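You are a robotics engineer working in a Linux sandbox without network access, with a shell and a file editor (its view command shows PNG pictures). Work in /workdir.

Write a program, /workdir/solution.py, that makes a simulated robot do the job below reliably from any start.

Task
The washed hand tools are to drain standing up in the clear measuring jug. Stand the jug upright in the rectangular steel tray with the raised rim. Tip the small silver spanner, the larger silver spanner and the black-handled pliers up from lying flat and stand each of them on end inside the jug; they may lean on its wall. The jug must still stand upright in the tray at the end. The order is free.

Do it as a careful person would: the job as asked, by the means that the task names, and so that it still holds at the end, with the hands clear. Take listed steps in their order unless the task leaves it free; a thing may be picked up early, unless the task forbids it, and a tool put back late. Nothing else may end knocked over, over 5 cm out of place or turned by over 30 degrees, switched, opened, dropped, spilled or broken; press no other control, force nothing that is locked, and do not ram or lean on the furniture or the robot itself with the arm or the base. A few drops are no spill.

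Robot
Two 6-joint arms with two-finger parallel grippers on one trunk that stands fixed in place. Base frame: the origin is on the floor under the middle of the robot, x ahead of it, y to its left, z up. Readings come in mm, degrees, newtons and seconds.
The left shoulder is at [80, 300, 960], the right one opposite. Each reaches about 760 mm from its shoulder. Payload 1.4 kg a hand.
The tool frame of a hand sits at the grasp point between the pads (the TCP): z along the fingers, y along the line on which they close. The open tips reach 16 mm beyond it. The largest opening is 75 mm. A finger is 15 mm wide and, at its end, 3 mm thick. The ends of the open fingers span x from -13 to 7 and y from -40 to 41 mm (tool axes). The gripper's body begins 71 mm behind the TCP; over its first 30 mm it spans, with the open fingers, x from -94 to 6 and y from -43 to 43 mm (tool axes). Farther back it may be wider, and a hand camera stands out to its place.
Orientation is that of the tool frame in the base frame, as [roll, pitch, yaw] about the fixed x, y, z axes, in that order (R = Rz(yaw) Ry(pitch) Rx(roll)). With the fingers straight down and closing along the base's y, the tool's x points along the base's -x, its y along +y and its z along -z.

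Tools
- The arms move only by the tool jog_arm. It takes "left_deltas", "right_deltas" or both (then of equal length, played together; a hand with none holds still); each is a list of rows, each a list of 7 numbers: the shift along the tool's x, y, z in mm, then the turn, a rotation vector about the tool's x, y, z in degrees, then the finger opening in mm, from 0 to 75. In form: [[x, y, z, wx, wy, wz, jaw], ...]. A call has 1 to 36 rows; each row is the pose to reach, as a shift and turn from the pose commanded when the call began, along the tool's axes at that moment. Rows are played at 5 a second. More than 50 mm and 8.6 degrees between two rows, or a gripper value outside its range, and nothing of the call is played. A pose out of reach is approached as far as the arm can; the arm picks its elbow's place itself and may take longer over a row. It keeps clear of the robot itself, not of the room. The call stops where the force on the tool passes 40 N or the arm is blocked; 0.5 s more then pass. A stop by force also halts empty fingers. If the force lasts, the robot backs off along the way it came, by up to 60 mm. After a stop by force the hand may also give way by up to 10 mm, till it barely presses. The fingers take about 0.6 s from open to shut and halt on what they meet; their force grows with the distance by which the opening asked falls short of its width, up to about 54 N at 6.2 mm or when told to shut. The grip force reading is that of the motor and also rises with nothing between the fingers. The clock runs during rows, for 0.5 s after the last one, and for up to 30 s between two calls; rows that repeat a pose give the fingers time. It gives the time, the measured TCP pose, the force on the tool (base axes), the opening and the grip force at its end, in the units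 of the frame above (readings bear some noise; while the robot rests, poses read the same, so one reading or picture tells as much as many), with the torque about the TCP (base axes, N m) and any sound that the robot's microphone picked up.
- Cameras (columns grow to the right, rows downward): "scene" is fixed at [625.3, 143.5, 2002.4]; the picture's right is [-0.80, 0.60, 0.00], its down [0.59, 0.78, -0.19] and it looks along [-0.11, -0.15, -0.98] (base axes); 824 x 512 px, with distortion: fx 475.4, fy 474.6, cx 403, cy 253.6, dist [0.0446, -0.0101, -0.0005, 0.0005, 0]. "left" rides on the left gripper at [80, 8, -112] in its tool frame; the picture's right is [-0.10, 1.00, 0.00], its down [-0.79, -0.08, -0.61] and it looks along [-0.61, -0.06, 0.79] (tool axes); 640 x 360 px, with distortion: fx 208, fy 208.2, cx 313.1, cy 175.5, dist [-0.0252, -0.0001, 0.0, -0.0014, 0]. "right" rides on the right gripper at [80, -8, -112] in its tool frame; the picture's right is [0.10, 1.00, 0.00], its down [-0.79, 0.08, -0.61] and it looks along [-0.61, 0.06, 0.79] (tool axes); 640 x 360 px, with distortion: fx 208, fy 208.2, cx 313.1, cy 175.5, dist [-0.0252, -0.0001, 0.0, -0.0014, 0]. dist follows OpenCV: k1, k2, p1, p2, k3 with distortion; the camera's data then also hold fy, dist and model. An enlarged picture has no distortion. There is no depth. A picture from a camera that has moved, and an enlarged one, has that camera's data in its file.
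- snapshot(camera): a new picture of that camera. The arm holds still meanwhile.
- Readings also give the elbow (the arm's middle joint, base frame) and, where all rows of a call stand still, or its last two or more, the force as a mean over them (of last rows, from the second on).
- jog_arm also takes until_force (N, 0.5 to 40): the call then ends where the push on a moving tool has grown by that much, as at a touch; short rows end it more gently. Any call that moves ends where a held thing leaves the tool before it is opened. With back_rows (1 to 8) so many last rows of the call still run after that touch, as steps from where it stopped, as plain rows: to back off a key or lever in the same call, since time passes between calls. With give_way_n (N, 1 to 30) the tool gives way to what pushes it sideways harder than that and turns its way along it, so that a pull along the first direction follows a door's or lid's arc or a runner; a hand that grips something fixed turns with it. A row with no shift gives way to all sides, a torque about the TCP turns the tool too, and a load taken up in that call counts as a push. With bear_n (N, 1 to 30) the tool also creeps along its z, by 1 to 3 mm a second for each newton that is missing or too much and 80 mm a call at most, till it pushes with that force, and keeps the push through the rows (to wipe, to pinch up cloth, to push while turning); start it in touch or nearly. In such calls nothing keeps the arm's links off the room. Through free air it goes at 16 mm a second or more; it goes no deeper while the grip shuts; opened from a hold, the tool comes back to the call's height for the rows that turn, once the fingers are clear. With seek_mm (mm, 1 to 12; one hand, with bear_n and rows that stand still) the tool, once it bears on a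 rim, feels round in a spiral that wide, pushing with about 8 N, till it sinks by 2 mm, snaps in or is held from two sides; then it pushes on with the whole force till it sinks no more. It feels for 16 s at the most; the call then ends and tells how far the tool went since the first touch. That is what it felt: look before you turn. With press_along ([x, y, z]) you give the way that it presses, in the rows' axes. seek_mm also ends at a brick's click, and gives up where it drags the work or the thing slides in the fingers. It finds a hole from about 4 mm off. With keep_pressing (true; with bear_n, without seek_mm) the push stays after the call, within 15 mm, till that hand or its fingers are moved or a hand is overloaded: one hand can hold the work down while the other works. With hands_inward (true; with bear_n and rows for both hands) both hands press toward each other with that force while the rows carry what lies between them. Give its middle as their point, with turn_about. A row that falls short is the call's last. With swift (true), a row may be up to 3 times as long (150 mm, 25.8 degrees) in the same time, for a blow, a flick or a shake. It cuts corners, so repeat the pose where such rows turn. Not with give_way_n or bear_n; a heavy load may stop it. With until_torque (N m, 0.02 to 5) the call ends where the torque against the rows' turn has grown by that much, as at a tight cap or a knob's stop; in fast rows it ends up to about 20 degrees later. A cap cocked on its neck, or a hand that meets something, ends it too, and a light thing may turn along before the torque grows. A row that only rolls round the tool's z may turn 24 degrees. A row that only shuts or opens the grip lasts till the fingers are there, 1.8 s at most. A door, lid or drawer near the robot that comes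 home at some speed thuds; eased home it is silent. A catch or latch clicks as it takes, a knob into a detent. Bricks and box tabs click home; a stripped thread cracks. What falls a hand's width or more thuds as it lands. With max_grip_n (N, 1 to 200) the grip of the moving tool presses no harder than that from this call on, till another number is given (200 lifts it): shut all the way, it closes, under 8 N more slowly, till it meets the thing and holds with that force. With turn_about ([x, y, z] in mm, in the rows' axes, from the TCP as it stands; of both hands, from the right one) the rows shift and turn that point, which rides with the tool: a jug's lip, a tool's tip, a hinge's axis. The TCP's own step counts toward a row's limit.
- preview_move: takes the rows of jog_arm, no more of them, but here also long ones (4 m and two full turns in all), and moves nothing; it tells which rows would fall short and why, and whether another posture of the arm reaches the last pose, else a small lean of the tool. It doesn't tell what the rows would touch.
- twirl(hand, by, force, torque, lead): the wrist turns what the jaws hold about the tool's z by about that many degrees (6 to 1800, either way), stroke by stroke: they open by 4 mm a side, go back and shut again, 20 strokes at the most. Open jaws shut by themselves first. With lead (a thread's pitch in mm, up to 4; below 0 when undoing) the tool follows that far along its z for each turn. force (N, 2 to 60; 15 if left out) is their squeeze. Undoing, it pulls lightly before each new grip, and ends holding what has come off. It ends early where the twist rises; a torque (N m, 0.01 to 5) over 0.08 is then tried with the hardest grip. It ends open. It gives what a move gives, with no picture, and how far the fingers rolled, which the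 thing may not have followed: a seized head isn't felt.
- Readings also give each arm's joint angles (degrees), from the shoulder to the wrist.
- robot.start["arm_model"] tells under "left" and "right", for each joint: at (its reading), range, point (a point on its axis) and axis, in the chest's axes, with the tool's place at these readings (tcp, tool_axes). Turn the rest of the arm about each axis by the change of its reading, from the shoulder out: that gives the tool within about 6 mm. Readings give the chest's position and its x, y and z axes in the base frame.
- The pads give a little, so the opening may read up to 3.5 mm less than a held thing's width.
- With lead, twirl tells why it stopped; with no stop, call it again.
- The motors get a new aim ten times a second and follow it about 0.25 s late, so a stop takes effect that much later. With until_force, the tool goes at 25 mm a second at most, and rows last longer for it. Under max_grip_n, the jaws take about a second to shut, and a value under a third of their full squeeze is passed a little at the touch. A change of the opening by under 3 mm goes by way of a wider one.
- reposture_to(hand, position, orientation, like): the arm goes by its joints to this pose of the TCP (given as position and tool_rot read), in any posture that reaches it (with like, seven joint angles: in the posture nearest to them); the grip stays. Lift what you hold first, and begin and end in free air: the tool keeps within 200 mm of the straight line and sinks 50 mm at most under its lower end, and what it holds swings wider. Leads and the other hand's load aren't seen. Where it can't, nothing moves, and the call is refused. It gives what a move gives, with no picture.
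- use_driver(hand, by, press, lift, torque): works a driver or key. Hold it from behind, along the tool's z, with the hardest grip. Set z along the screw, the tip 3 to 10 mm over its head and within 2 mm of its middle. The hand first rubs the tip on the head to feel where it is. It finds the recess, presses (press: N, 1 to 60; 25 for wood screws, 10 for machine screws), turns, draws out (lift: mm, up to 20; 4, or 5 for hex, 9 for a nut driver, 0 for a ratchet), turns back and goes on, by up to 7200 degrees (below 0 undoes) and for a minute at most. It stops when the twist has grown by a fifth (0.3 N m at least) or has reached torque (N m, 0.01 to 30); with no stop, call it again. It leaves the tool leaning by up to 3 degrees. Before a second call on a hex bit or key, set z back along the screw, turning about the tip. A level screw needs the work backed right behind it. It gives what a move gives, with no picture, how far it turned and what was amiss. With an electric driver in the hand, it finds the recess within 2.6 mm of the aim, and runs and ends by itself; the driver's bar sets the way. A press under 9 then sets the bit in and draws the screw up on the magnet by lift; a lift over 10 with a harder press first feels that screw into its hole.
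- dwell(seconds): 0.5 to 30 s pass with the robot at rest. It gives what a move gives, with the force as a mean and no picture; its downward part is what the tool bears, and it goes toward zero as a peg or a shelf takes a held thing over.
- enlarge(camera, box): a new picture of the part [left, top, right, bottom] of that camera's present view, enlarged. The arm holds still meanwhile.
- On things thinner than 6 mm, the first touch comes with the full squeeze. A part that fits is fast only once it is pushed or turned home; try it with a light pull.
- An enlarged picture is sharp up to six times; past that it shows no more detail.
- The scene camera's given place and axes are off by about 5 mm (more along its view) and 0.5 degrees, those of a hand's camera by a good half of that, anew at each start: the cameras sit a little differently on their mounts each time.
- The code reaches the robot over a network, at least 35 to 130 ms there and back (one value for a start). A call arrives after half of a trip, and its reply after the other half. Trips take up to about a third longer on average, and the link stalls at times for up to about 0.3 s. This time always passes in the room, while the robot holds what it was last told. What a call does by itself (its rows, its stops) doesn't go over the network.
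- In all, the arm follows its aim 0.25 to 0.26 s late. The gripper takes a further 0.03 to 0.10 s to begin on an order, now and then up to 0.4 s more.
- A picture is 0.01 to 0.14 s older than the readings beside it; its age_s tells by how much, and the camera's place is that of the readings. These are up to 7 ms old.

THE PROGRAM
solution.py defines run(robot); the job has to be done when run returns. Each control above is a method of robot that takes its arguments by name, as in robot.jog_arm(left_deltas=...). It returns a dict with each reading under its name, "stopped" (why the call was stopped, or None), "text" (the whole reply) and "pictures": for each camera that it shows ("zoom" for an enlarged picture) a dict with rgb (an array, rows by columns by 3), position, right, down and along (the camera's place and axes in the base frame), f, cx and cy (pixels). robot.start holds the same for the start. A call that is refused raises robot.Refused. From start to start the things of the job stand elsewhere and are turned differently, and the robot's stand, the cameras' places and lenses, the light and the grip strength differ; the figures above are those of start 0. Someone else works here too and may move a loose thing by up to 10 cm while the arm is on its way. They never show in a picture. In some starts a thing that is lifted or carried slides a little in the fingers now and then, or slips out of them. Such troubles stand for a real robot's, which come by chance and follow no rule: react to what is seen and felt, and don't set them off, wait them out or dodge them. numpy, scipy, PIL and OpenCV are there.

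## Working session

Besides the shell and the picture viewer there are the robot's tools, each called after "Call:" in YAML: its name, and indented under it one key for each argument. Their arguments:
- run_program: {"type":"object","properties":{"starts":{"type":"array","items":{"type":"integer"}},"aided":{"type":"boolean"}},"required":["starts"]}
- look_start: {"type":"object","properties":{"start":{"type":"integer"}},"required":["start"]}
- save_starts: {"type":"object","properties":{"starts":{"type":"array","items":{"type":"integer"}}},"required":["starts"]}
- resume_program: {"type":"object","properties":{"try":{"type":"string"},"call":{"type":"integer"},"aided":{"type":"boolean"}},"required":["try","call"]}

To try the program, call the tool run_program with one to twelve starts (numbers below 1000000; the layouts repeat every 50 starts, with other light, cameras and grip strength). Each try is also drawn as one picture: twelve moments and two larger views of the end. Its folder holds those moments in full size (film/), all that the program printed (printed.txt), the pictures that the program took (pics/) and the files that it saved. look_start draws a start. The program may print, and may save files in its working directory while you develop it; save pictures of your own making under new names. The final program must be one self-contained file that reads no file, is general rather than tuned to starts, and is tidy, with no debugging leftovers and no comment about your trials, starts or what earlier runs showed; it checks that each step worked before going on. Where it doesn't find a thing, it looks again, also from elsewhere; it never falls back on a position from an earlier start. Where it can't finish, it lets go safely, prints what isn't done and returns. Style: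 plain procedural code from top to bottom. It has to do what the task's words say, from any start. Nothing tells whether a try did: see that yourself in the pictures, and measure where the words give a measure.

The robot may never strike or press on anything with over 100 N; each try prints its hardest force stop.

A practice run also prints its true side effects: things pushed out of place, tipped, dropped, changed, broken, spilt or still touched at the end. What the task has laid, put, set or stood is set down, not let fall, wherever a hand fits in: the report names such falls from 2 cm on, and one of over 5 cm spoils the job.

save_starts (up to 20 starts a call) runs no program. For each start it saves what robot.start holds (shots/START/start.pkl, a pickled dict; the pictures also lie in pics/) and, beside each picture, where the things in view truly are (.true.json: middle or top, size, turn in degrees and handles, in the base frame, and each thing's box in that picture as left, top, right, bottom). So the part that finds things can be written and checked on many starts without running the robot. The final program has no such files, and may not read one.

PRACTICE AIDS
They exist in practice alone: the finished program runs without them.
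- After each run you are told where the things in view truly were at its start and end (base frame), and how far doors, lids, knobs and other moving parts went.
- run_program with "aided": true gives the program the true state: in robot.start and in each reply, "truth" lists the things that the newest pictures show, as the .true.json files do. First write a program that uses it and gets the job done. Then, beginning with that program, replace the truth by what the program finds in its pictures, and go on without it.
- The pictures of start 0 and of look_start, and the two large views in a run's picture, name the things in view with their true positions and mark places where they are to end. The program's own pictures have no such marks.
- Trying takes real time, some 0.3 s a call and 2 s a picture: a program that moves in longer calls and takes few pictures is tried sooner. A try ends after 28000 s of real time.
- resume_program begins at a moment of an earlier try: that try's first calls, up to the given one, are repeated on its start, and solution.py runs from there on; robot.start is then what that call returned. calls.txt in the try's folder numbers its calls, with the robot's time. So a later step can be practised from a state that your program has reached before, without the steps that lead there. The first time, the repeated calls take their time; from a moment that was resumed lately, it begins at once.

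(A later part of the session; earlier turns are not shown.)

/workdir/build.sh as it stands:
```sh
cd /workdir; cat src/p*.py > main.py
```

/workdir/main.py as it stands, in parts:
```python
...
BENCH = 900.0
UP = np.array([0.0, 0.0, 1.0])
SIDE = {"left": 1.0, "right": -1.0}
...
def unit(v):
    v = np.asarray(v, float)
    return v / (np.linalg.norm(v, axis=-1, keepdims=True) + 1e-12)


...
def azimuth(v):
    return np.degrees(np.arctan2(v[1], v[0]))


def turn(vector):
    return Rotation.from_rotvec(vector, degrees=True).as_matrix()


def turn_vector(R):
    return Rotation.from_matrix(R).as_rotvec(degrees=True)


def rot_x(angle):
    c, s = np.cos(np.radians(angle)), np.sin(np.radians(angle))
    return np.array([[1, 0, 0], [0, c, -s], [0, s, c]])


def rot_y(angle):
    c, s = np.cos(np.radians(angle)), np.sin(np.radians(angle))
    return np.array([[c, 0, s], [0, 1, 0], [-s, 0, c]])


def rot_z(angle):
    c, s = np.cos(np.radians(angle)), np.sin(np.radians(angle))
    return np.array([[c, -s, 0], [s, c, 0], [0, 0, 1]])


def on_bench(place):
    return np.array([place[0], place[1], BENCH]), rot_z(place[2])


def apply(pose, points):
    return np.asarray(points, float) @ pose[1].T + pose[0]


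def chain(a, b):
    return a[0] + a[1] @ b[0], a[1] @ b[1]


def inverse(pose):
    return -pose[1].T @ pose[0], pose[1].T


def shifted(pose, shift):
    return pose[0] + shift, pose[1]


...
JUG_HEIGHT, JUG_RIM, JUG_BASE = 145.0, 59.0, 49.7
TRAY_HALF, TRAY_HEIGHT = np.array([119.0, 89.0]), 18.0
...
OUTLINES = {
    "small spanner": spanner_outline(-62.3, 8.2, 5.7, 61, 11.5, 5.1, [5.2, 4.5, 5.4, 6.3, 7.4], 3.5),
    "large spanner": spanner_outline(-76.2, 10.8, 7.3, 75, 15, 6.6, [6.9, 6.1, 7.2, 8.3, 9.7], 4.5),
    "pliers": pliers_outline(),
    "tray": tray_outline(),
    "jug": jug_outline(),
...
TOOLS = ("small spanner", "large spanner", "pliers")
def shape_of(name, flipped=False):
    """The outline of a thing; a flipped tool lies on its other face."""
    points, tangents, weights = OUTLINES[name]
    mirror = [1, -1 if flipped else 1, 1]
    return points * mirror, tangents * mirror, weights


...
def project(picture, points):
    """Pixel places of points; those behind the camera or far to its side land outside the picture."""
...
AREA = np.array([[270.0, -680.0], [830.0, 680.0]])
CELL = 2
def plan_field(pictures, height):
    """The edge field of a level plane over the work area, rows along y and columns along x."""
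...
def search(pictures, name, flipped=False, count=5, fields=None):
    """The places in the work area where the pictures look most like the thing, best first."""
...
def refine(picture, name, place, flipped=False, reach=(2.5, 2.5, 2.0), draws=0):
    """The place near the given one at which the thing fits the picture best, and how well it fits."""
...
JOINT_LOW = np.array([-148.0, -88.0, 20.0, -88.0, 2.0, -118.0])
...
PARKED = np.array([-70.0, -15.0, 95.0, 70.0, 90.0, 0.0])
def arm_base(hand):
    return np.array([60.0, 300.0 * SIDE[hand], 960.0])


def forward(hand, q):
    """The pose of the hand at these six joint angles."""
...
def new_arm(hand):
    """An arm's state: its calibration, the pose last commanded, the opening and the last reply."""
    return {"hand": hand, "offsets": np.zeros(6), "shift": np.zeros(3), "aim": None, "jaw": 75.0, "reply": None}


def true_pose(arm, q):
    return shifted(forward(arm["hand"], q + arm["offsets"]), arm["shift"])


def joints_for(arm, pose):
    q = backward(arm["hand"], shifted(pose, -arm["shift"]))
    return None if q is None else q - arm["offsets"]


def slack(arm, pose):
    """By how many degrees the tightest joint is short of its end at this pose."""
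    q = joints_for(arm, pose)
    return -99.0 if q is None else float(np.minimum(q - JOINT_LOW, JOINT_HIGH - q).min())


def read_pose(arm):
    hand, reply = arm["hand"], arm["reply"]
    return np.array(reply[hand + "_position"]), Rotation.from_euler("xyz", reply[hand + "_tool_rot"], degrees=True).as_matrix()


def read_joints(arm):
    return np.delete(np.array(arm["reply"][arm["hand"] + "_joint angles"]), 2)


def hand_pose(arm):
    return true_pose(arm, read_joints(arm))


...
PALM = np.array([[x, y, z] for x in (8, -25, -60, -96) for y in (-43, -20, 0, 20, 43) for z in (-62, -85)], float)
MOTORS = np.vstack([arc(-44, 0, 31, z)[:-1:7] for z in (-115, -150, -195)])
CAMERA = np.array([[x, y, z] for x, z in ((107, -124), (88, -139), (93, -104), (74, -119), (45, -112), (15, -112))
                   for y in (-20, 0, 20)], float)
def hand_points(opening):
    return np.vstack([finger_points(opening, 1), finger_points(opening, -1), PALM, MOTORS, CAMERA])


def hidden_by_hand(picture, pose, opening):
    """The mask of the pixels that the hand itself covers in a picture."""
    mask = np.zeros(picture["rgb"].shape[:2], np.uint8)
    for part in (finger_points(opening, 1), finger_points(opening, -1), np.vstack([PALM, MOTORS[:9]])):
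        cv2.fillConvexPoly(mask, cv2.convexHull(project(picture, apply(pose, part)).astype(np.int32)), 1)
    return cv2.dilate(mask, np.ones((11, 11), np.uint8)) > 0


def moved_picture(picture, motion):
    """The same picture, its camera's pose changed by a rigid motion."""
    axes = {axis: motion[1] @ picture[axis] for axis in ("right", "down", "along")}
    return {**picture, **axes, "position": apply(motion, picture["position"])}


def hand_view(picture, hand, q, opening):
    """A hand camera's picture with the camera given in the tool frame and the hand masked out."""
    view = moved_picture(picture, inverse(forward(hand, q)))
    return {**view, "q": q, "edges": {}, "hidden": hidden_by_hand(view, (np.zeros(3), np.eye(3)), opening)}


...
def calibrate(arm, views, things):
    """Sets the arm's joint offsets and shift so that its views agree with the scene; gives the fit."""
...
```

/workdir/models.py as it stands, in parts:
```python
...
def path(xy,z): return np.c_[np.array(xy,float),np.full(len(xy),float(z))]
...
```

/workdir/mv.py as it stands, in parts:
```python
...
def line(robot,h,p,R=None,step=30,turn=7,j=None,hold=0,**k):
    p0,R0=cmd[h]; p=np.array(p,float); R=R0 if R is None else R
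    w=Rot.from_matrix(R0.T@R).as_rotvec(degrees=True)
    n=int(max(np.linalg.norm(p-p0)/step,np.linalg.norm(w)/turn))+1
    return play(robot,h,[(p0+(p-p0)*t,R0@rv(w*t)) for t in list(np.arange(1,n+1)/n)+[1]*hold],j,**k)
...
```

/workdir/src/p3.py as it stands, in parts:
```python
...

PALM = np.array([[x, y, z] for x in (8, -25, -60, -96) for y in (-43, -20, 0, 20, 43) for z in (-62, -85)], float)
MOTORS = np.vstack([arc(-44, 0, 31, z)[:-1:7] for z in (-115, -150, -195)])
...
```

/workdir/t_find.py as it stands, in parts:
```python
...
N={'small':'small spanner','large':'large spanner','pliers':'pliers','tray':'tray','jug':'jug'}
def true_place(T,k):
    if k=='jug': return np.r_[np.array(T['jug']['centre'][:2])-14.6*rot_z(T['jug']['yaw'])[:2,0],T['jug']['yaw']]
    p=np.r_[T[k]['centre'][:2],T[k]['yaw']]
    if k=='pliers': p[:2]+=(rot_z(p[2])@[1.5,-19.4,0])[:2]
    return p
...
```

```bash
cd /workdir && cat > src/p4.py <<'E'
# ---------------------------------------------------------------- room to move

def box_distance(points, low, high):
    beyond = np.maximum(np.array(low) - points, points - np.array(high))
    return np.linalg.norm(np.maximum(beyond, 0), axis=1) + np.minimum(beyond.max(1), 0)


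def jug_distance(points, place):
    """Distances from the jug's wall, handle and spout."""
    p = apply(inverse(on_bench(place)), points)
    radius = np.interp(p[:, 2], [0, JUG_HEIGHT], [JUG_BASE, JUG_RIM])
    wall = np.hypot(np.hypot(p[:, 0], p[:, 1]) - radius, np.maximum(p[:, 2] - JUG_HEIGHT, 0))
    handle, spout = box_distance(p, (60, -11, 28), (101, 11, 138)), box_distance(p, (-72, -14, 125), (-60, 14, 145))
    return np.minimum.reduce([wall, handle, spout])


def tray_distance(points, place):
    """Distances from the tray's rim."""
    p = apply(inverse(on_bench(place)), points)
    aside = box_distance(p[:, :2], 2 - TRAY_HALF, TRAY_HALF - 2)
    return np.hypot(aside, np.maximum(p[:, 2] - TRAY_HEIGHT, 0)) - 3


def tool_points(name, thing):
    return shape_of(name, thing["flipped"])[0][::3]


def clearance(world, points, names):
    """The least distance between these points and the named things."""
    least = 999.0
    for name in names:
        thing = world["things"].get(name)
        if thing is None:
            continue
        if name in TOOLS:
            local = apply(inverse(thing.get("standing") or on_bench(thing["place"])), points)
            distances = cKDTree(tool_points(name, thing)).query(local, distance_upper_bound=80)[0] - 3
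        else:
            distances = (jug_distance if name == "jug" else tray_distance)(points, thing["place"])
        least = min(least, distances.min())
    return least


def all_but(*names):
    return [name for name in OUTLINES if name not in names]


def open_space(world, points, floor, names):
    """The least distance from the things, from a level and from the back and the ends of the bench."""
    back = box_distance(points, (world["edge"] + 420, -2000, 0), (2000, 2000, BENCH + 300))
    ends = box_distance(np.abs(points), (world["edge"], 720, 0), (2000, 2000, BENCH + 100))
    return min(clearance(world, points, names), points[:, 2].min() - floor, back.min(), ends.min())


# ---------------------------------------------------------------- moving an arm

def play(robot, arm, path, opening=None):
    """Moves the arm through these joint angles; False where it was stopped on the way."""
    hand = arm["hand"]
    arm["jaw"] = arm["jaw"] if opening is None else float(opening)
    for first in range(0, len(path), 18):
        part = path[first:first + 18]
        steps = [chain(inverse(forward(hand, arm["aim"])), forward(hand, q)) for q in part]
        rows = [[*map(float, p), *map(float, turn_vector(R)), arm["jaw"]] for p, R in steps]
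        arm["reply"], arm["aim"] = robot.jog_arm(**{hand + "_deltas": rows}), part[-1]
        if arm["reply"]["stopped"]:
            arm["aim"] = read_joints(arm)
            return False
    return True


def joint_steps(hand, start, goal, step=35):
    """Joint angles from the start to the goal, so close that the hand makes short, even steps."""
    poses = [forward(hand, q) for q in np.linspace(start, goal, 9)]
    need = max(max(np.linalg.norm(a[0] - b[0]) / step, np.linalg.norm(turn_vector(a[1].T @ b[1])) / 6)
               for a, b in zip(poses, poses[1:]))
    return list(np.linspace(start, goal, int(8 * need) + 2)[1:])


def steps_through(arm, waypoints, step=35):
    waypoints = [arm["aim"], *waypoints]
    return [q for a, b in zip(waypoints, waypoints[1:]) for q in joint_steps(arm["hand"], a, b, step)]


def within_reach(arm, pose):
    """The pose itself or, where the arm needs it, the pose with the fingers leaning outward."""
    axis = unit(np.cross(pose[0] - arm_base(arm["hand"]), UP))
    for lean in range(60):
        leaning = pose[0], turn(axis * lean) @ pose[1]
        if slack(arm, leaning) > 0.5:
            return leaning
    return None


def aimed_pose(arm):
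    return true_pose(arm, arm["aim"])


def poses_between(start, goal, count):
    twist = turn_vector(goal[1] @ start[1].T)
    return [(start[0] + t * (goal[0] - start[0]), turn(t * twist) @ start[1]) for t in np.arange(1, count + 1) / count]


def follow(robot, arm, poses, step=20, opening=None):
    """Moves the hand through these poses; False where one is out of reach or the move was stopped."""
    poses = [within_reach(arm, pose) for pose in poses]
    if any(pose is None for pose in poses):
        return False
    return play(robot, arm, steps_through(arm, [joints_for(arm, pose) for pose in poses], step), opening)


def move(robot, arm, pose, step=20, opening=None):
    """Moves the hand to a pose along a straight line."""
    start = aimed_pose(arm)
    count = int(np.linalg.norm(pose[0] - start[0]) / step) + 1
    return follow(robot, arm, poses_between(start, pose, count), step + 1, opening)


def move_by(robot, arm, shift, step=20):
    return move(robot, arm, shifted(aimed_pose(arm), shift), step)


def set_jaws(robot, arm, opening):
    play(robot, arm, [arm["aim"]] * 2, opening)
    return arm["reply"][arm["hand"] + "_grip_width"]


def lower_to_touch(robot, arm, lowest, step=4.0):
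    """Goes on down in short steps till the hand no longer follows; False where it felt nothing."""
    heights = [hand_pose(arm)[0][2]]
    while heights[-1] > lowest and len(heights) < 25:
        if not move_by(robot, arm, -step * UP):
            return False
        heights.append(hand_pose(arm)[0][2])
        if len(heights) > 2 and heights[-3] - heights[-1] < 0.7 * step:
            return True
    return False


def route(world, arm, goal, floor, load):
    """Waypoints to the goal on which the hand and its load stay clear, raised no more than needed."""
    points = np.vstack([hand_points(arm["jaw"]), *([load[1]] if load else [])])
    names = all_but(load[0]) if load else all_but()
    ends = [true_pose(arm, q) for q in (arm["aim"], goal)]
    end_room = [open_space(world, apply(pose, points), floor, names) for pose in ends]

    def shortfall(q):
        pose = true_pose(arm, q)
        need = min(30, *(room - 6 + 0.25 * np.linalg.norm(pose[0] - end[0]) for room, end in zip(end_room, ends)))
        return need - open_space(world, apply(pose, points), floor, names)

    raises = (0, 6, 12, 22, 35, 50)
    best = np.inf, None
    for first, last in sorted(((a, b) for a in raises for b in raises), key=sum):
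        waypoints = [np.maximum(q - [0, up, 0, 0, 0, 0], JOINT_LOW + 1) for q, up in ((arm["aim"], first), (goal, last))]
        worst = max(shortfall(q) for q in steps_through(arm, waypoints + [goal]))
        best = min(best, (worst, waypoints + [goal]), key=lambda b: b[0])
        if worst <= 0:
            break
    return best[1]


def travel(robot, world, arm, pose, floor=BENCH, load=None, opening=None):
    """Takes the hand to a pose round the things; a load is (name, its points in the tool frame)."""
    pose = within_reach(arm, pose)
    if pose is None:
        return False
    waypoints = route(world, arm, joints_for(arm, pose), floor, load)
    return play(robot, arm, steps_through(arm, waypoints, 25 if load else 40), opening)


def settle_parked(robot, arm):
    """Sets the arm's command to the parked pose outright, which clears any error left by a stop."""
    position, R = forward(arm["hand"], PARKED)
    angles = Rotation.from_matrix(R).as_euler("xyz", degrees=True)
    arm["reply"] = robot.reposture_to(hand=arm["hand"], position=position.tolist(), orientation=angles.tolist())
    arm["aim"] = PARKED


def park(robot, world, arm):
    """Takes the empty hand up and out of the scene camera's view of the bench."""
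    if arm["aim"] is not PARKED:
        travel(robot, world, arm, true_pose(arm, PARKED), floor=BENCH + JUG_HEIGHT)
        settle_parked(robot, arm)


def first_parking(robot, arms):
    rows = [[10 * i, 0, -30 * i, 0, 0, 0, 75] for i in range(1, 5)]
    for hand, arm in arms.items():
        if robot.start[hand + "_position"][2] < BENCH + 100:
            robot.jog_arm(**{hand + "_deltas": rows})
        settle_parked(robot, arm)


E
cat > src/p5.py <<'E'
# ---------------------------------------------------------------- looking at the bench

LEAST_FIT = {"tray": 0.6, "jug": 0.4, "large spanner": 0.52, "small spanner": 0.52, "pliers": 0.5}


def zoom(robot, world, point, width):
    """An enlarged scene picture round a point, about so many mm wide."""
    scene = world["scene"]
    size = np.array(scene["rgb"].shape[1::-1], float)
    half = size / 2 * min(1, width * scene["f"] / ((point - scene["position"]) @ scene["along"]) / size[0])
    middle = np.clip(project(scene, point), half, size - half)
    return robot.enlarge(camera="scene", box=[int(v) for v in (*(middle - half), *(middle + half))])["pictures"]["zoom"]


def zoom_on(robot, world, name, place):
    height = JUG_HEIGHT / 2 if name == "jug" else 0
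    return zoom(robot, world, on_bench(place)[0] + height * UP, {"tray": 480, "jug": 400}.get(name, 330))


def hand_picture(robot, arm):
    """A new picture of the hand's camera, with the camera given in the tool frame."""
    hand = arm["hand"]
    picture = robot.snapshot(camera=hand)["pictures"][hand]
    return hand_view(picture, hand, read_joints(arm), arm["reply"][hand + "_grip_width"])


def hand_camera(robot, arm):
    return moved_picture(hand_picture(robot, arm), hand_pose(arm))


def viewpoint(world, arm, target, roll):
    """A pose above the height of the jug from which the hand's camera looks at the target."""
    heading = azimuth(target - arm_base(arm["hand"]))
    for distance in (190, 230, 270, 320, 380):
        for pitch in range(165, 110, -5):
            R = rot_z(heading - 0.2 * roll) @ rot_y(pitch) @ rot_z(roll)
            pose = target - R @ [25, 0, distance], R
            if slack(arm, pose) > 4 and open_space(world, apply(pose, hand_points(75)), BENCH + JUG_HEIGHT, TOOLS) > 25:
                return pose
    return None


def views_of(robot, world, arm, targets):
    """Hand camera pictures of these (point, roll) pairs."""
    views = []
    for target, roll in targets:
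        pose = viewpoint(world, arm, target, roll)
        if pose is not None and travel(robot, world, arm, pose, floor=BENCH + JUG_HEIGHT, opening=75):
            views.append(hand_picture(robot, arm))
    park(robot, world, arm)
    return views


def overlaps(world, name, place, flipped):
    """Whether a tool at this place would only be another view of a thing that is already known."""
    if name not in TOOLS:
        return False
    points = apply(on_bench(place), shape_of(name, flipped)[0][::8])
    others = [other for other in TOOLS if other != name and "standing" not in world["things"].get(other, {})]
    return np.mean([clearance(world, point[None], others) < 3 for point in points]) > 0.5


def best_find(world, name, pictures, closer_look, fields):
    """The thing where the pictures suggest it and a closer look bears it out, or None."""
    faces = (False, True) if name in TOOLS else (False,)
    guesses = [(score, place, flipped) for flipped in faces for score, place in search(pictures, name, flipped, 4, fields)]
    guesses = sorted((g for g in guesses if not overlaps(world, name, *g[1:])), key=lambda g: -g[0])
    best = None
    for score, place, flipped in guesses[:5]:
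        if score > 0.5 * LEAST_FIT[name] and (best is None or score > best["fit"] - 0.2):
            fit, place = refine(closer_look(place), name, place, flipped)
            if fit > (best["fit"] if best else LEAST_FIT[name]):
                best = {"place": place, "flipped": flipped, "fit": fit}
    return best


def find_edge(world, tiles):
    """The bench's front edge: the last long line across the view in front of all the things."""
    front = min(apply(on_bench(thing["place"]), OUTLINES[name][0][OUTLINES[name][0][:, 2] < 20])[:, 0].min()
                for name, thing in world["things"].items())
    field = plan_field(tiles, BENCH).real
    middle = len(field) // 2
    lines = -np.median(field[middle - 200:middle + 200].reshape(8, 50, -1).mean(1), axis=0)
    xs = AREA[0, 0] + CELL * np.arange(len(lines))
    lines[xs > front + 12] = 0
    peaks = (lines > max(0.2, 0.5 * lines.max())) & (lines >= np.roll(lines, 1)) & (lines >= np.roll(lines, -1))
    return float(xs[peaks].max()) if peaks.any() else front


def survey(robot, world):
    """Brings the places of the things up to date from the scene camera; drops those not seen."""
    things, tiles, fields, lost = world["things"], [], {}, []
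    for name in LEAST_FIT:
        thing = things.get(name)
        if thing and "standing" in thing:
            continue
        if thing:
            fit, place = refine(zoom_on(robot, world, name, thing["place"]), name, thing["place"], thing["flipped"])
            if fit > max(LEAST_FIT[name], thing["fit"] - 0.12):
                thing["place"] = place
                continue
            del things[name]
        lost.append(name)
    for name in lost:
        tiles = tiles or [zoom(robot, world, np.array([560, y, BENCH]), 820) for y in (-400, -130, 130, 400)]
        found = best_find(world, name, tiles, lambda place: zoom_on(robot, world, name, place), fields)
        if found:
            things[name] = found
    if world["edge"] is None and things:
        world["edge"] = find_edge(world, tiles)


def calibrate_hand(robot, world, arm):
    """Calibrates a hand on the tray and the tools, with other views again where the fit is poor."""
    side = SIDE[arm["hand"]]
    for rolls in ((-80, 0, 80), (-50, 30, 100), (-100, -25, 55)):
        before = {name: thing["place"] for name, thing in world["things"].items() if name != "jug"}
        targets = [(on_bench(before["tray"])[0], roll) for roll in rolls]
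        spanners = [on_bench(before[name])[0] for name in TOOLS[:2] if name in before]
        targets += [(point, roll) for point, roll in zip(spanners, (95, -95)) if point[1] * side > 0]
        views = views_of(robot, world, arm, targets)
        survey(robot, world)
        still = {name: thing for name, thing in world["things"].items()
                 if name in before and np.linalg.norm(thing["place"][:2] - before[name][:2]) < 4}
        if "tray" not in world["things"]:
            return False
        if "tray" in still and len(views) >= 2 and calibrate(arm, views, still)[1] > 0.3:
            return True
    return False


def seen_past_hand(robot, world, arm, name, place):
    """The fit and the place of the jug or the tray in a scene picture that the hand partly covers."""
    picture = zoom_on(robot, world, name, place)
    picture["hidden"] = hidden_by_hand(picture, hand_pose(arm), arm["jaw"])
    return refine(picture, name, place)


E
cat > src/p6.py <<'E'
# ---------------------------------------------------------------- the jug

JUG_LIFT, PINCH_OPENING = 38.0, 50.0


def grasp_turn(heading, tilt, roll):
    """Fingers down, tool x toward the heading; then tilted toward the heading and rolled about it."""
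    return rot_z(heading) @ rot_x(roll) @ rot_y(-tilt) @ rot_x(180)


def jug_in_tray(world):
    jug, tray = (on_bench(world["things"][name]["place"]) for name in ("jug", "tray"))
    return bool((np.abs(apply(inverse(tray), jug[0])[:2]) < TRAY_HALF - JUG_BASE - 8).all())


def pinches(world, arm):
    """The ways to pinch the jug's wall, as (slack, hand pose in the jug's frame)."""
    place = world["things"]["jug"]["place"]
    taper = np.degrees(np.arctan2(JUG_RIM - JUG_BASE, JUG_HEIGHT))
    body = np.vstack([PALM, MOTORS, CAMERA])
    found = []
    for angle in (*range(45, 126, 10), *range(-45, -126, -10)):
        for way in (1, -1):
            for tilt in (30, 42, 54, 66):
                pinch = (rot_z(angle) @ [JUG_RIM - 1, 0, JUG_HEIGHT - 11], grasp_turn(angle + 90 * way, -tilt, way * taper))
                pose = chain(on_bench(place), pinch)
                spare = min(slack(arm, shifted(pose, height * UP)) for height in (-15, JUG_LIFT + 15))
                if spare > 2 and clearance(world, apply(pose, body), all_but()) > 18:
                    fingers = clearance(world, apply(pose, hand_points(PINCH_OPENING)), TOOLS)
                    found.append((min(spare, fingers), pinch))
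    return found


def best_setting(world, arm, pinch, yaw):
    """The best place in the tray for the jug held so, and its merit: in reach, the handle out of the way."""
    tray = world["things"]["tray"]["place"]
    away = azimuth(on_bench(tray)[0] - arm_base("left"))
    best = -np.inf, None
    for twist in range(-100, 101, 10):
        place = np.r_[tray[:2], yaw + twist]
        pose = chain(on_bench(place), pinch)
        spare = min(slack(arm, shifted(pose, height * UP)) for height in (-15, JUG_LIFT + 15))
        merit = min(spare, 10) - 0.06 * max(abs(wrap(place[2] - away)) - 60, 0) - 0.02 * abs(twist)
        if spare > 2 and merit > best[0]:
            best = merit, place
    return best


def carry_poses(start, goal, pinch):
    lifted = [shifted(on_bench(place), JUG_LIFT * UP) for place in (start, goal)]
    count = int(max(np.linalg.norm((goal - start)[:2]) / 18, abs(goal[2] - start[2]) / 5)) + 1
    return [chain(pose, pinch) for pose in poses_between(*lifted, count)]


def plan_jug(world, arm):
    """The pinch and the place in the tray, or None."""
    start = world["things"]["jug"]["place"]
    plans = []
    for spare, pinch in pinches(world, arm):
        merit, goal = best_setting(world, arm, pinch, start[2])
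        if goal is not None:
            plans.append((merit + min(spare, 10) + 4 * -pinch[1][2, 2], pinch, goal))
    for _, pinch, goal in sorted(plans, key=lambda plan: -plan[0]):
        if min(slack(arm, pose) for pose in carry_poses(start, goal, pinch)) > 1:
            return pinch, goal
    return None


def move_jug(robot, world, arm):
    """Carries the jug by its wall into the tray; gives what went wrong, or None."""
    jug, tray = world["things"]["jug"], world["things"]["tray"]
    plan = plan_jug(world, arm)
    if plan is None:
        return "the jug is out of reach"
    pinch, goal = plan
    grasp = chain(on_bench(jug["place"]), pinch)
    if not travel(robot, world, arm, shifted(grasp, 65 * UP), floor=BENCH + JUG_HEIGHT, opening=PINCH_OPENING):
        return "the hand did not get to the jug"
    fit, place = seen_past_hand(robot, world, arm, "jug", jug["place"])
    if fit < 0.25:
        return "the jug is no longer where it was seen"
    if not move(robot, arm, grasp, 12):
        return "the hand met something at the jug"
    set_jaws(robot, arm, 0)
    grasped = hand_pose(arm)[0][2]
    move_by(robot, arm, JUG_LIFT * UP, 10)
    sag = grasped + JUG_LIFT - hand_pose(arm)[0][2]
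    move_by(robot, arm, sag * UP, 10)
    lead = aimed_pose(arm)[0][2] - grasp[0][2] - JUG_LIFT
    if follow(robot, arm, [shifted(pose, lead * UP) for pose in carry_poses(jug["place"], goal, pinch)]):
        seen_past_hand(robot, world, arm, "tray", tray["place"])
        move_by(robot, arm, -(JUG_LIFT - 10) * UP, 8)
        lower_to_touch(robot, arm, grasped - 15)
    jug["place"] = goal
    move_by(robot, arm, 4 * UP)
    set_jaws(robot, arm, 30)
    move_by(robot, arm, 65 * UP, 12)
    return None


E
cat > src/p9.py <<'E'
def new_world(robot):
    return {"scene": robot.start["pictures"]["scene"], "things": {}, "edge": None}
E
sh build.sh
cat > devwrap.py <<'E'
"""dev logging around main's functions"""
import sys,time,pickle,builtins,functools
sys.path.insert(0,'/workdir')
import numpy as np, main
np.set_printoptions(precision=1,suppress=True,linewidth=220)
def log(*a):
    with open('log.txt','a') as f: builtins.print(*a,file=f)
def short(x,d=0):
    if isinstance(x,(float,np.floating)): return f'{x:.2f}'
    if isinstance(x,np.ndarray): return str(x).replace('  ',' ') if x.size<=7 else '.'
    if isinstance(x,dict):
        if 'rgb' in x: return 'pic'
        if 'things' in x: return ''
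        if 'hand' in x: return x['hand']
        return '{'+','.join(f'{k}:{short(v)}' for k,v in x.items())+'}'
    if isinstance(x,(tuple,list)): return '('+','.join(short(v) for v in x[:6])+')'
    if isinstance(x,(str,int,bool,np.bool_,np.integer)) or x is None: return str(x)
    return ''
def trace(*names):
    for n in names:
        if not hasattr(main,n): continue
        def w(*a,_f=getattr(main,n),_n=n,**k):
            t=time.process_time(); r=_f(*a,**k)
            log(f'{_n}({" ".join(filter(None,map(short,a)))[:150]}) -> {short(r)[:260]} [{time.process_time()-t:.1f}s]'); return r
        setattr(main,n,w)
def truth(r):
    o={}
    for x in r.get('truth',[]):
        n={'measuring jug':'jug','circlip pliers':'pliers','drying tray':'tray'}.get(x['name'])
        if x['name']=='spanner': n='small' if max(x['size'])<160 else 'large'
        if n and 'centre' in x: o[n]=x
    return o
def tshort(r): return ' '.join(f"{k}{[int(v) for v in x['centre']]}y{x['yaw']:.0f}t{x['tilt']}z{int(x['foot_top_z'][0])}".replace(' ','') for k,x in truth(r).items())
class Robot:
    def __init__(s,r,keep=False): s.r=r; s.start=r.start; s.Refused=r.Refused; s.n=0; s.arms={}; s.pics=[]; s.keep=keep
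    def __getattr__(s,name):
        f=getattr(s.r,name)
        def w(**k):
            r=f(**k); s.n+=1; s.last=r
            if name=='jog_arm':
                h='left' if 'left_deltas' in k else 'right'; rows=k[h+'_deltas']; e=''
                a=s.arms.get(h)
                if a and a['aim'] is not None:
                    row=np.array(rows[-1]); p,R=main.chain(main.forward(h,a['aim']),(row[:3],main.turn(row[3:6])))
                    pm,Rm=main.read_pose({'hand':h,'reply':r}); e=f"err {pm-p} {main.turn_vector(Rm@R.T)} at {main.hand_pose({**a,'reply':r})[0]}".replace('  ',' ')
                log(f"  #{s.n} t{r['clock']} {h[0]} n{len(rows)} {e} F{r[h+'_force']} w{r[h+'_grip_width']}/{rows[-1][6]:.0f} g{r[h+'_gripper_force']}",r['stopped'] or '',*[(kk,v) for kk,v in r.items() if 'reach' in kk or 'sound' in kk or 'hear' in kk])
            elif name in('snapshot','enlarge'):
                log(f'  #{s.n} {name} {k.get("camera")}',tshort(r))
            else: log(f'  #{s.n} {name}',r['stopped'] or '')
            return r
        return w
def wrap(robot):
    R=Robot(robot); f=main.new_arm
    def na(h): R.arms[h]=f(h); return R.arms[h]
    main.new_arm=na
    return R
E
cat > solution.py <<'E'
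import sys
sys.path.insert(0,'/workdir')
import devwrap, main
from devwrap import log, short
devwrap.trace('refine','find_edge','calibrate','calibrate_hand','plan_jug','move_jug','lower_to_touch','survey','route')
from main import *
def run(robot):
    robot=devwrap.wrap(robot)
    arms={h:main.new_arm(h) for h in SIDE}; world=new_world(robot)
    first_parking(robot,arms); survey(robot,world); log(short(world['things']))
    arm=arms['right']; calibrate_hand(robot,world,arm); log(arm['offsets'],arm['shift'])
    move_jug(robot,world,arm); park(robot,world,arm); survey(robot,world); log(short(world['things']))
    print(jug_in_tray(world))
E
cat > t_jug.py <<'E'
from t_find import *
import json
def layout(s):
    t=json.load(open(f'shots/{s}/pics/000_scene.true.json'))['things']; T={}; edge=None
    for x in t:
        n={'measuring jug':'jug','circlip pliers':'pliers','drying tray':'tray'}.get(x['name'])
        if x['name']=='spanner': n='small' if x['size'][0]<160 else 'large'
        if n and 'centre' in x: T[n]=x
        if x['name']=='spanners drawer': edge=x['handles'][0][0]+15
    w={'things':{N[k]:{'place':true_place(T,k),'flipped':False} for k in T},'edge':edge}
    if 'tray' not in w['things']: w['things']['tray']={'place':np.array([620,-40,0.]),'flipped':False}
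    if edge is None: w['edge']=w['things']['pliers']['place'][0]-250
    return w
if __name__=='__main__':
  print(apply(forward('left',PARKED),hand_points(75)).min(0),forward('left',PARKED)[0])
  for s in range(20):
    w=layout(s); a=new_arm('right'); t=time.time(); p=plan_jug(w,a)
    if p is None: print(s,None); continue
    j=w['things']['jug']['place']; tray=on_bench(w['things']['tray']['place'])[0]
    print(s,int(w['edge']),len(pinches(w,a)),'ang',int(azimuth(p[0][0])),'tilt',int(np.degrees(np.arccos(-p[0][1][2,2]))),'twist',p[1][2]-j[2],'handle',int(wrap(p[1][2]-azimuth(tray-arm_base('left')))),joints_for(a,chain(on_bench(j),p[0])),joints_for(a,chain(on_bench(p[1]),p[0])),round(time.time()-t,1),[None if v is None else int(np.linalg.norm(v[0]-tray)) for v in [viewpoint(w,a,tray,r) for r in(-80,0,80)]])
E
python3 t_jug.py; python3 -c "
from main import *
# taper sign check: closing axis should be normal to the wall (radial, pointing slightly down)
for way in (1,-1): print(grasp_turn(90*way,-40,way*3.7)[:,1])"
```

```text
[  77.9  396.5 1069.3] [ 150.5  548.7 1086.4]
0 373 19 ang 95 tilt 54 twist -10.0 handle 55 [  4.5  18.7  83.7  28.6  63.2 -26. ] [ 42.9  34.5  61.6  30.8 101.8   4.2] 0.1 [271, 231, 271]
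1 373 48 ang 44 tilt 54 twist 100.0 handle -64 [ -5.8  -0.6 104.8  34.  128.   39.1] [31.4 31.3 66.7 28.7 79.3 -3.3] 0.1 [271, 231, 271]
2 373 33 ang -44 tilt 42 twist 0.0 handle -22 [-32.5  12.1  86.   41.7  76.4 -10. ] [ 25.3  24.9  68.   51.3 114.   34.9] 0.1 [231, 231, 231]
3 473 9 ang -125 tilt 54 twist 0.0 handle -67 [-11.6  11.9  90.4  39.3  48.5 -44.4] [ 27.6  38.8  54.5  33.7  77.3 -13.9] 0.0 [271, 231, 271]
4 373 31 ang -54 tilt 54 twist 0.0 handle 10 [-34.2  29.7  66.6  41.4  52.4 -29.3] [ 27.2  23.2  78.5  24.8 100.1  12. ] 0.1 [271, 231, 271]
5 323 30 ang 65 tilt 42 twist 100.0 handle -72 [  4.4  18.5  75.5  60.  124.4  54.6] [27.5 21.1 74.3 44.2 77.  -9.3] 0.1 [231, 231, 231]
6 323 23 ang -44 tilt 42 twist 0.0 handle -10 [-4.5 17.8 79.  41.4 84.3 -0.9] [ 39.4  22.4  71.7  49.5 112.8  33.2] 0.1 [231, 231, 231]
7 373 15 ang -125 tilt 54 twist -50.0 handle 62 [-13.6  33.6  58.1  60.1  41.7 -49.9] [ 39.7  32.6  63.4  35.9 118.5  27.7] 0.1 [271, 231, 271]
8 None
9 None
10 None
11 373 38 ang -44 tilt 42 twist 0.0 handle -12 [-21.1   3.6  95.6  40.8  75.3 -11.3] [ 35.1  21.7  72.8  48.7 112.1  32.1] 0.1 [231, 231, 231]
12 None
13 373 8 ang 75 tilt 54 twist -30.0 handle 78 [ -6.5  22.8  74.1  56.6  40.9 -61.1] [ 47.8  34.   62.2  30.6 102.4   4.7] 0.0 [271, 231, 271]
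14 373 42 ang -44 tilt 42 twist 0.0 handle 0 [-19.3  14.8  81.9  46.5  67.7 -21.4] [ 35.4  24.4  69.6  45.7 103.5  20.8] 0.1 [231, 231, 231]
15 373 40 ang 65 tilt 42 twist 100.0 handle -88 [ -6.    3.8  93.1  57.4 124.7  55.3] [27.  31.  60.  47.2 83.9 -1.3] 0.1 [231, 231, 231]
16 323 29 ang -85 tilt 42 twist 80.0 handle -72 [ 12.2  29.   62.9  47.  100.1   5.9] [ 39.2  29.8  60.7  53.9  65.8 -35.3] 0.1 [231, 231, 231]
17 373 13 ang 44 tilt 54 twist 90.0 handle -58 [ -6.9  26.1  72.8  35.1 122.4  31.9] [ 15.   26.7  73.   29.3  68.7 -11.9] 0.1 [231, 231, 231]
18 373 26 ang -115 tilt 42 twist -30.0 handle 60 [ -6.7  28.5  62.3  56.1  62.4 -29.9] [ 35.5  29.2  62.2  50.1 108.6  27.4] 0.1 [231, 231, 231]
19 473 23 ang -44 tilt 54 twist 0.0 handle 4 [-21.   31.2  65.4  36.3  59.6 -20.6] [18.6 30.  68.7 27.2 90.7  5.1] 0.1 [271, 231, 271]
[ 9.97915618e-01  1.76140705e-17 -6.45323083e-02]
[-9.97915618e-01 -1.39823487e-16  6.45323083e-02]
```

```bash
cd /workdir && cat > t_jug2.py <<'E'
from t_jug import *
a=new_arm('right')
for tilt in (42,54,60,66,72):
    o=[]
    for head in (180,165,150,135,120):
        R=grasp_turn(head,-tilt,0)
        o.append([max([r for r in range(400,800,5) if slack(a,(np.array([60+r,-300,z]),R))>2]+[0]) for z in (1025,1090)])
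    print(tilt,o)
for s in (8,9,10,12):
    w=layout(s); P=pinches(w,a); j=w['things']['jug']['place']; print(s,j,w['things']['tray']['place'],len(P))
E
python3 t_jug2.py
```

```text
42 [[580, 535], [575, 530], [560, 510], [535, 485], [500, 405]]
54 [[640, 600], [635, 595], [615, 570], [580, 535], [535, 480]]
60 [[670, 630], [660, 625], [640, 600], [605, 565], [550, 505]]
66 [[690, 660], [685, 650], [665, 630], [630, 590], [570, 525]]
72 [[715, 685], [710, 680], [685, 655], [650, 620], [590, 550]]
8 [ 719.  -379.4  145. ] [573. -16. 116.] 0
9 [ 537.5 -317.5  -68. ] [652.  22. 110.] 17
10 [ 538.5 -279.5   68. ] [ 625.   28. -153.] 17
12 [ 506.4 -270.8  -21. ] [ 560.  101. -101.] 39
```

```bash
cd /workdir && python3 - <<'E'
import re
s=open('src/p6.py').read()
a=s.index('def pinches('); b=s.index('def move_jug(')
s=s[:a]+'''def reach_to_spare(arm, pose):
    """The slack of the joints from a little under this pose to a little over it."""
    return min(slack(arm, shifted(pose, height * UP)) for height in (-15, 20))


def pinch_pose(angle, way, tilt):
    """The hand in the jug's frame: a finger on each side of the wall, the tips 21 mm under the rim."""
    taper = np.degrees(np.arctan2(JUG_RIM - JUG_BASE, JUG_HEIGHT))
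    R = grasp_turn(90 * way, -tilt, way * taper)
    ahead = (21 * np.tan(np.radians(tilt)) - 11.5 * np.cos(np.radians(tilt))) / 2
    corner = np.array([JUG_RIM - 3, -way * ahead, JUG_HEIGHT - 21])
    return chain((np.zeros(3), rot_z(angle)), (corner - R @ [6.5, 0, 16], R))


def pinches(world, arm):
    """The ways to pinch the jug's wall, as (merit, pinch); steep fingers are the better ones."""
    jug = on_bench(world["things"]["jug"]["place"])
    body = np.vstack([PALM, MOTORS, CAMERA])
    found = []
    for angle in (*range(40, 131, 10), *range(-40, -131, -10)):
        for way in (1, -1):
            for tilt in (34, 44, 54, 61, 67, 72):
                pinch = pinch_pose(angle, way, tilt)
                pose = chain(jug, pinch)
                spare = reach_to_spare(arm, pose)
                if spare > 2 and clearance(world, apply(pose, body), all_but()) > 18:
                    spare = min(spare, 10, clearance(world, apply(pose, hand_points(PINCH_OPENING)), TOOLS))
                    found.append((spare - 0.25 * max(tilt - 44, 0) - 0.1 * max(abs(abs(angle) - 85) - 25, 0), pinch))
    return found


def settings(world, arm, pinch, yaw):
    """The places in the tray for the jug held so, as (merit, place): central, the handle out of the way."""
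    tray = on_bench(world["things"]["tray"]["place"])
    away = azimuth(tray[0] - arm_base("left"))
    toward_arm = tray[1].T @ unit(arm_base(arm["hand"]) - tray[0])
    found = []
    for shift in (0, 20, 40):
        middle = apply(tray, np.clip(shift * toward_arm, [-35, -12, 0], [35, 12, 0]))
        for twist in range(-130, 131, 10):
            place = np.r_[middle[:2], yaw + twist]
            spare = reach_to_spare(arm, chain(on_bench(place), pinch))
            if spare > 2:
                handle = max(abs(wrap(place[2] - away)) - 70, 0)
                found.append((min(spare, 10) - 0.06 * handle - 0.02 * abs(twist) - 0.12 * shift, place))
    return found


def carry_poses(start, goal, pinch):
    lifted = [shifted(on_bench(place), JUG_LIFT * UP) for place in (start, goal)]
    count = int(max(np.linalg.norm((goal - start)[:2]) / 18, abs(goal[2] - start[2]) / 5)) + 1
    return [chain(pose, pinch) for pose in poses_between(*lifted, count)]


def plan_jug(world, arm):
    """The best pinch and place in the tray, or None."""
    start = world["things"]["jug"]["place"]
    plans = [(merit + more, pinch, goal) for merit, pinch in pinches(world, arm)
             for more, goal in settings(world, arm, pinch, start[2])]
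    for _, pinch, goal in sorted(plans, key=lambda plan: -plan[0]):
        if all(within_reach(arm, pose, 7) for pose in carry_poses(start, goal, pinch)):
            return pinch, goal
    return None


'''+s[b:]
open('src/p6.py','w').write(s)
s=open('src/p4.py').read()
s=s.replace('def within_reach(arm, pose):','def within_reach(arm, pose, most=60):').replace('for lean in range(60):','for lean in range(most):')
open('src/p4.py','w').write(s)
E
sh build.sh; python3 t_jug.py
```

```text
[  77.9  396.5 1069.3] [ 150.5  548.7 1086.4]
0 373 27 ang 110 tilt 44 twist 0.0 handle 65 [  2.7  29.9  59.2  58.7  58.  -45.3] [ 37.9  38.8  46.9  51.1  80.1 -15.7] 0.2 [271, 231, 271]
1 373 58 ang -89 tilt 44 twist 100.0 handle -64 [ -0.8   9.3  89.2  38.6 101.    6.3] [ 38.1  38.   46.6  61.1  60.4 -41.1] 0.3 [271, 231, 271]
2 373 42 ang -60 tilt 44 twist 0.0 handle -22 [-29.4   5.5  93.7  36.8  88.5   3.7] [ 29.7  28.6  60.6  62.9 125.7  53. ] 0.3 [231, 231, 231]
3 473 21 ang -111 tilt 54 twist 0.0 handle -67 [-15.4  21.5  74.2  63.1  39.  -68.1] [ 23.7  40.7  49.1  41.5  62.6 -26.6] 0.2 [271, 231, 271]
4 373 44 ang -60 tilt 44 twist 0.0 handle 10 [-31.8  36.1  49.9  58.5  61.9 -28.2] [ 27.5  32.2  57.6  47.3 101.6  17.4] 0.3 [271, 231, 271]
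5 323 43 ang 59 tilt 44 twist 100.0 handle -72 [  6.5  20.4  71.8  65.3 129.   61.9] [28.3 17.3 79.3 40.1 80.7 -4.5] 0.3 [231, 231, 231]
6 323 32 ang -60 tilt 44 twist 0.0 handle -10 [-0.9 12.5 85.5 38.4 97.1 12.7] [ 43.9  25.4  65.5  60.  124.8  51.1] 0.2 [231, 231, 231]
7 373 24 ang 68 tilt 54 twist -30.0 handle 82 [ -8.1  11.2  88.   57.2  39.8 -64.7] [ 46.2  39.7  52.   34.9 100.4   3.1] 0.2 [271, 231, 271]
8 None
9 None
10 473 24 ang -108 tilt 54 twist -40.0 handle 53 [-12.7  38.9  49.   60.4  43.6 -45. ] [ 27.8  46.   41.   40.2 103.8  14.8] 0.2 [271, 271, 271]
11 373 45 ang -60 tilt 44 twist 0.0 handle -12 [-17.8  -3.  102.3  36.6  87.5   2.7] [ 39.6  24.3  67.2  58.7 124.2  49.8] 0.3 [231, 231, 231]
12 373 50 ang -58 tilt 54 twist 0.0 handle 0 [-8.5  5.3 99.8 22.5 73.8 -7.6] [ 38.2  41.2  48.9  38.9 111.2  20.9] 0.3 [271, 231, 271]
13 373 18 ang 70 tilt 44 twist -10.0 handle 98 [ -2.1  24.7  66.2  62.1  53.7 -54.6] [44.7 40.8 43.6 51.4 89.  -6.4] 0.1 [271, 231, 271]
14 373 51 ang -61 tilt 34 twist 0.0 handle 0 [-16.6  15.6  76.5  55.1  80.   -8.5] [ 37.2  33.4  50.   67.7 109.2  37.4] 0.3 [231, 231, 231]
15 373 49 ang 59 tilt 44 twist 120.0 handle -68 [ -3.5   5.6  90.   62.7 129.4  63.1] [ 24.9  36.7  49.9  52.2  72.3 -13.9] 0.3 [231, 231, 231]
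16 323 46 ang 59 tilt 44 twist 80.0 handle -72 [  2.7  20.1  74.6  46.1 112.2  30.2] [30.2 38.3 47.7 51.7 76.5 -9.1] 0.3 [231, 231, 231]
17 373 27 ang -79 tilt 44 twist 80.0 handle -68 [-4.3 36.3 51.2 48.4 86.9 -8.5] [ 21.7  30.6  57.4  65.2  53.6 -54.8] 0.2 [231, 231, 231]
18 373 34 ang 80 tilt 44 twist -20.0 handle 70 [  5.1   8.4  89.   45.6  63.9 -35.5] [ 46.6  40.2  44.3  53.7 105.4  11.2] 0.2 [231, 231, 231]
19 473 36 ang -60 tilt 44 twist 0.0 handle 4 [-17.8  32.5  57.   48.5  75.2 -10.6] [ 21.4  38.8  46.8  51.6 102.2  18.1] 0.2 [271, 231, 271]
```

```bash
cd /workdir && python3 - <<'E'
s=open('src/p6.py').read()
s=s.replace('''    body = np.vstack([PALM, MOTORS, CAMERA])
''','')
s=s.replace('''                spare = reach_to_spare(arm, pose)
                if spare > 2 and clearance(world, apply(pose, body), all_but()) > 18:
                    spare = min(spare, 10, clearance(world, apply(pose, hand_points(PINCH_OPENING)), TOOLS))
                    found.append((spare - 0.25 * max(tilt - 44, 0) - 0.1 * max(abs(abs(angle) - 85) - 25, 0), pinch))
''','''                spare = min(10, reach_to_spare(arm, pose))
                if spare > 2:
                    spare = min(spare, clearance(world, apply(pose, PALM), all_but()) - 5,
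                                clearance(world, apply(pose, CAMERA), all_but()) - 14,
                                clearance(world, apply(pose, hand_points(PINCH_OPENING)), TOOLS))
                if spare > 2:
                    found.append((spare - 0.25 * max(tilt - 44, 0) - 0.1 * max(abs(abs(angle) - 85) - 25, 0), pinch))
''')
open('src/p6.py','w').write(s)
s=open('src/p3.py').read()
s=s.replace('PALM = np.array([[x, y, z] for x in (8, -25, -60, -96) for y in (-43, -20, 0, 20, 43) for z in (-62, -85)], float)','PALM = np.array([[x, y, z] for x in (7, -25, -60, -95) for y in (-43, -20, 0, 20, 43) for z in (-68, -90)], float)')
open('src/p3.py','w').write(s)
E
sh build.sh; python3 t_jug.py | sed -n '9,14p'
```

```text
7 373 47 ang 68 tilt 54 twist -30.0 handle 82 [ -8.1  11.2  88.   57.2  39.8 -64.7] [ 46.2  39.7  52.   34.9 100.4   3.1] 0.3 [271, 231, 271]
8 473 10 ang 100 tilt 67 twist 90.0 handle -93 [ -6.5  44.5  53.5  17.3 114.7  15.2] [ 16.3  42.3  56.4  20.3  53.5 -14.3] 0.1 [271, 231, 271]
9 473 45 ang -49 tilt 67 twist 30.0 handle -12 [  1.7   1.4 113.1   3.7 124.6  21. ] [ 31.1  50.1  42.9  25.1 124.1  20.7] 0.3 [271, 271, 271]
10 473 47 ang 84 tilt 61 twist -30.0 handle 63 [-10.   17.2  83.8  55.2  31.9 -66.8] [35.3 48.8 41.6 28.5 89.4 -4.5] 0.3 [271, 271, 271]
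11 373 77 ang -60 tilt 44 twist 0.0 handle -12 [-17.8  -3.  102.3  36.6  87.5   2.7] [ 39.6  24.3  67.2  58.7 124.2  49.8] 0.5 [231, 231, 231]
12 373 86 ang -54 tilt 61 twist 0.0 handle 0 [ -8.9   1.9 108.7   9.9  72.6  -5.8] [ 39.1  41.1  54.4  26.6 114.3  18.6] 0.5 [271, 231, 271]
```

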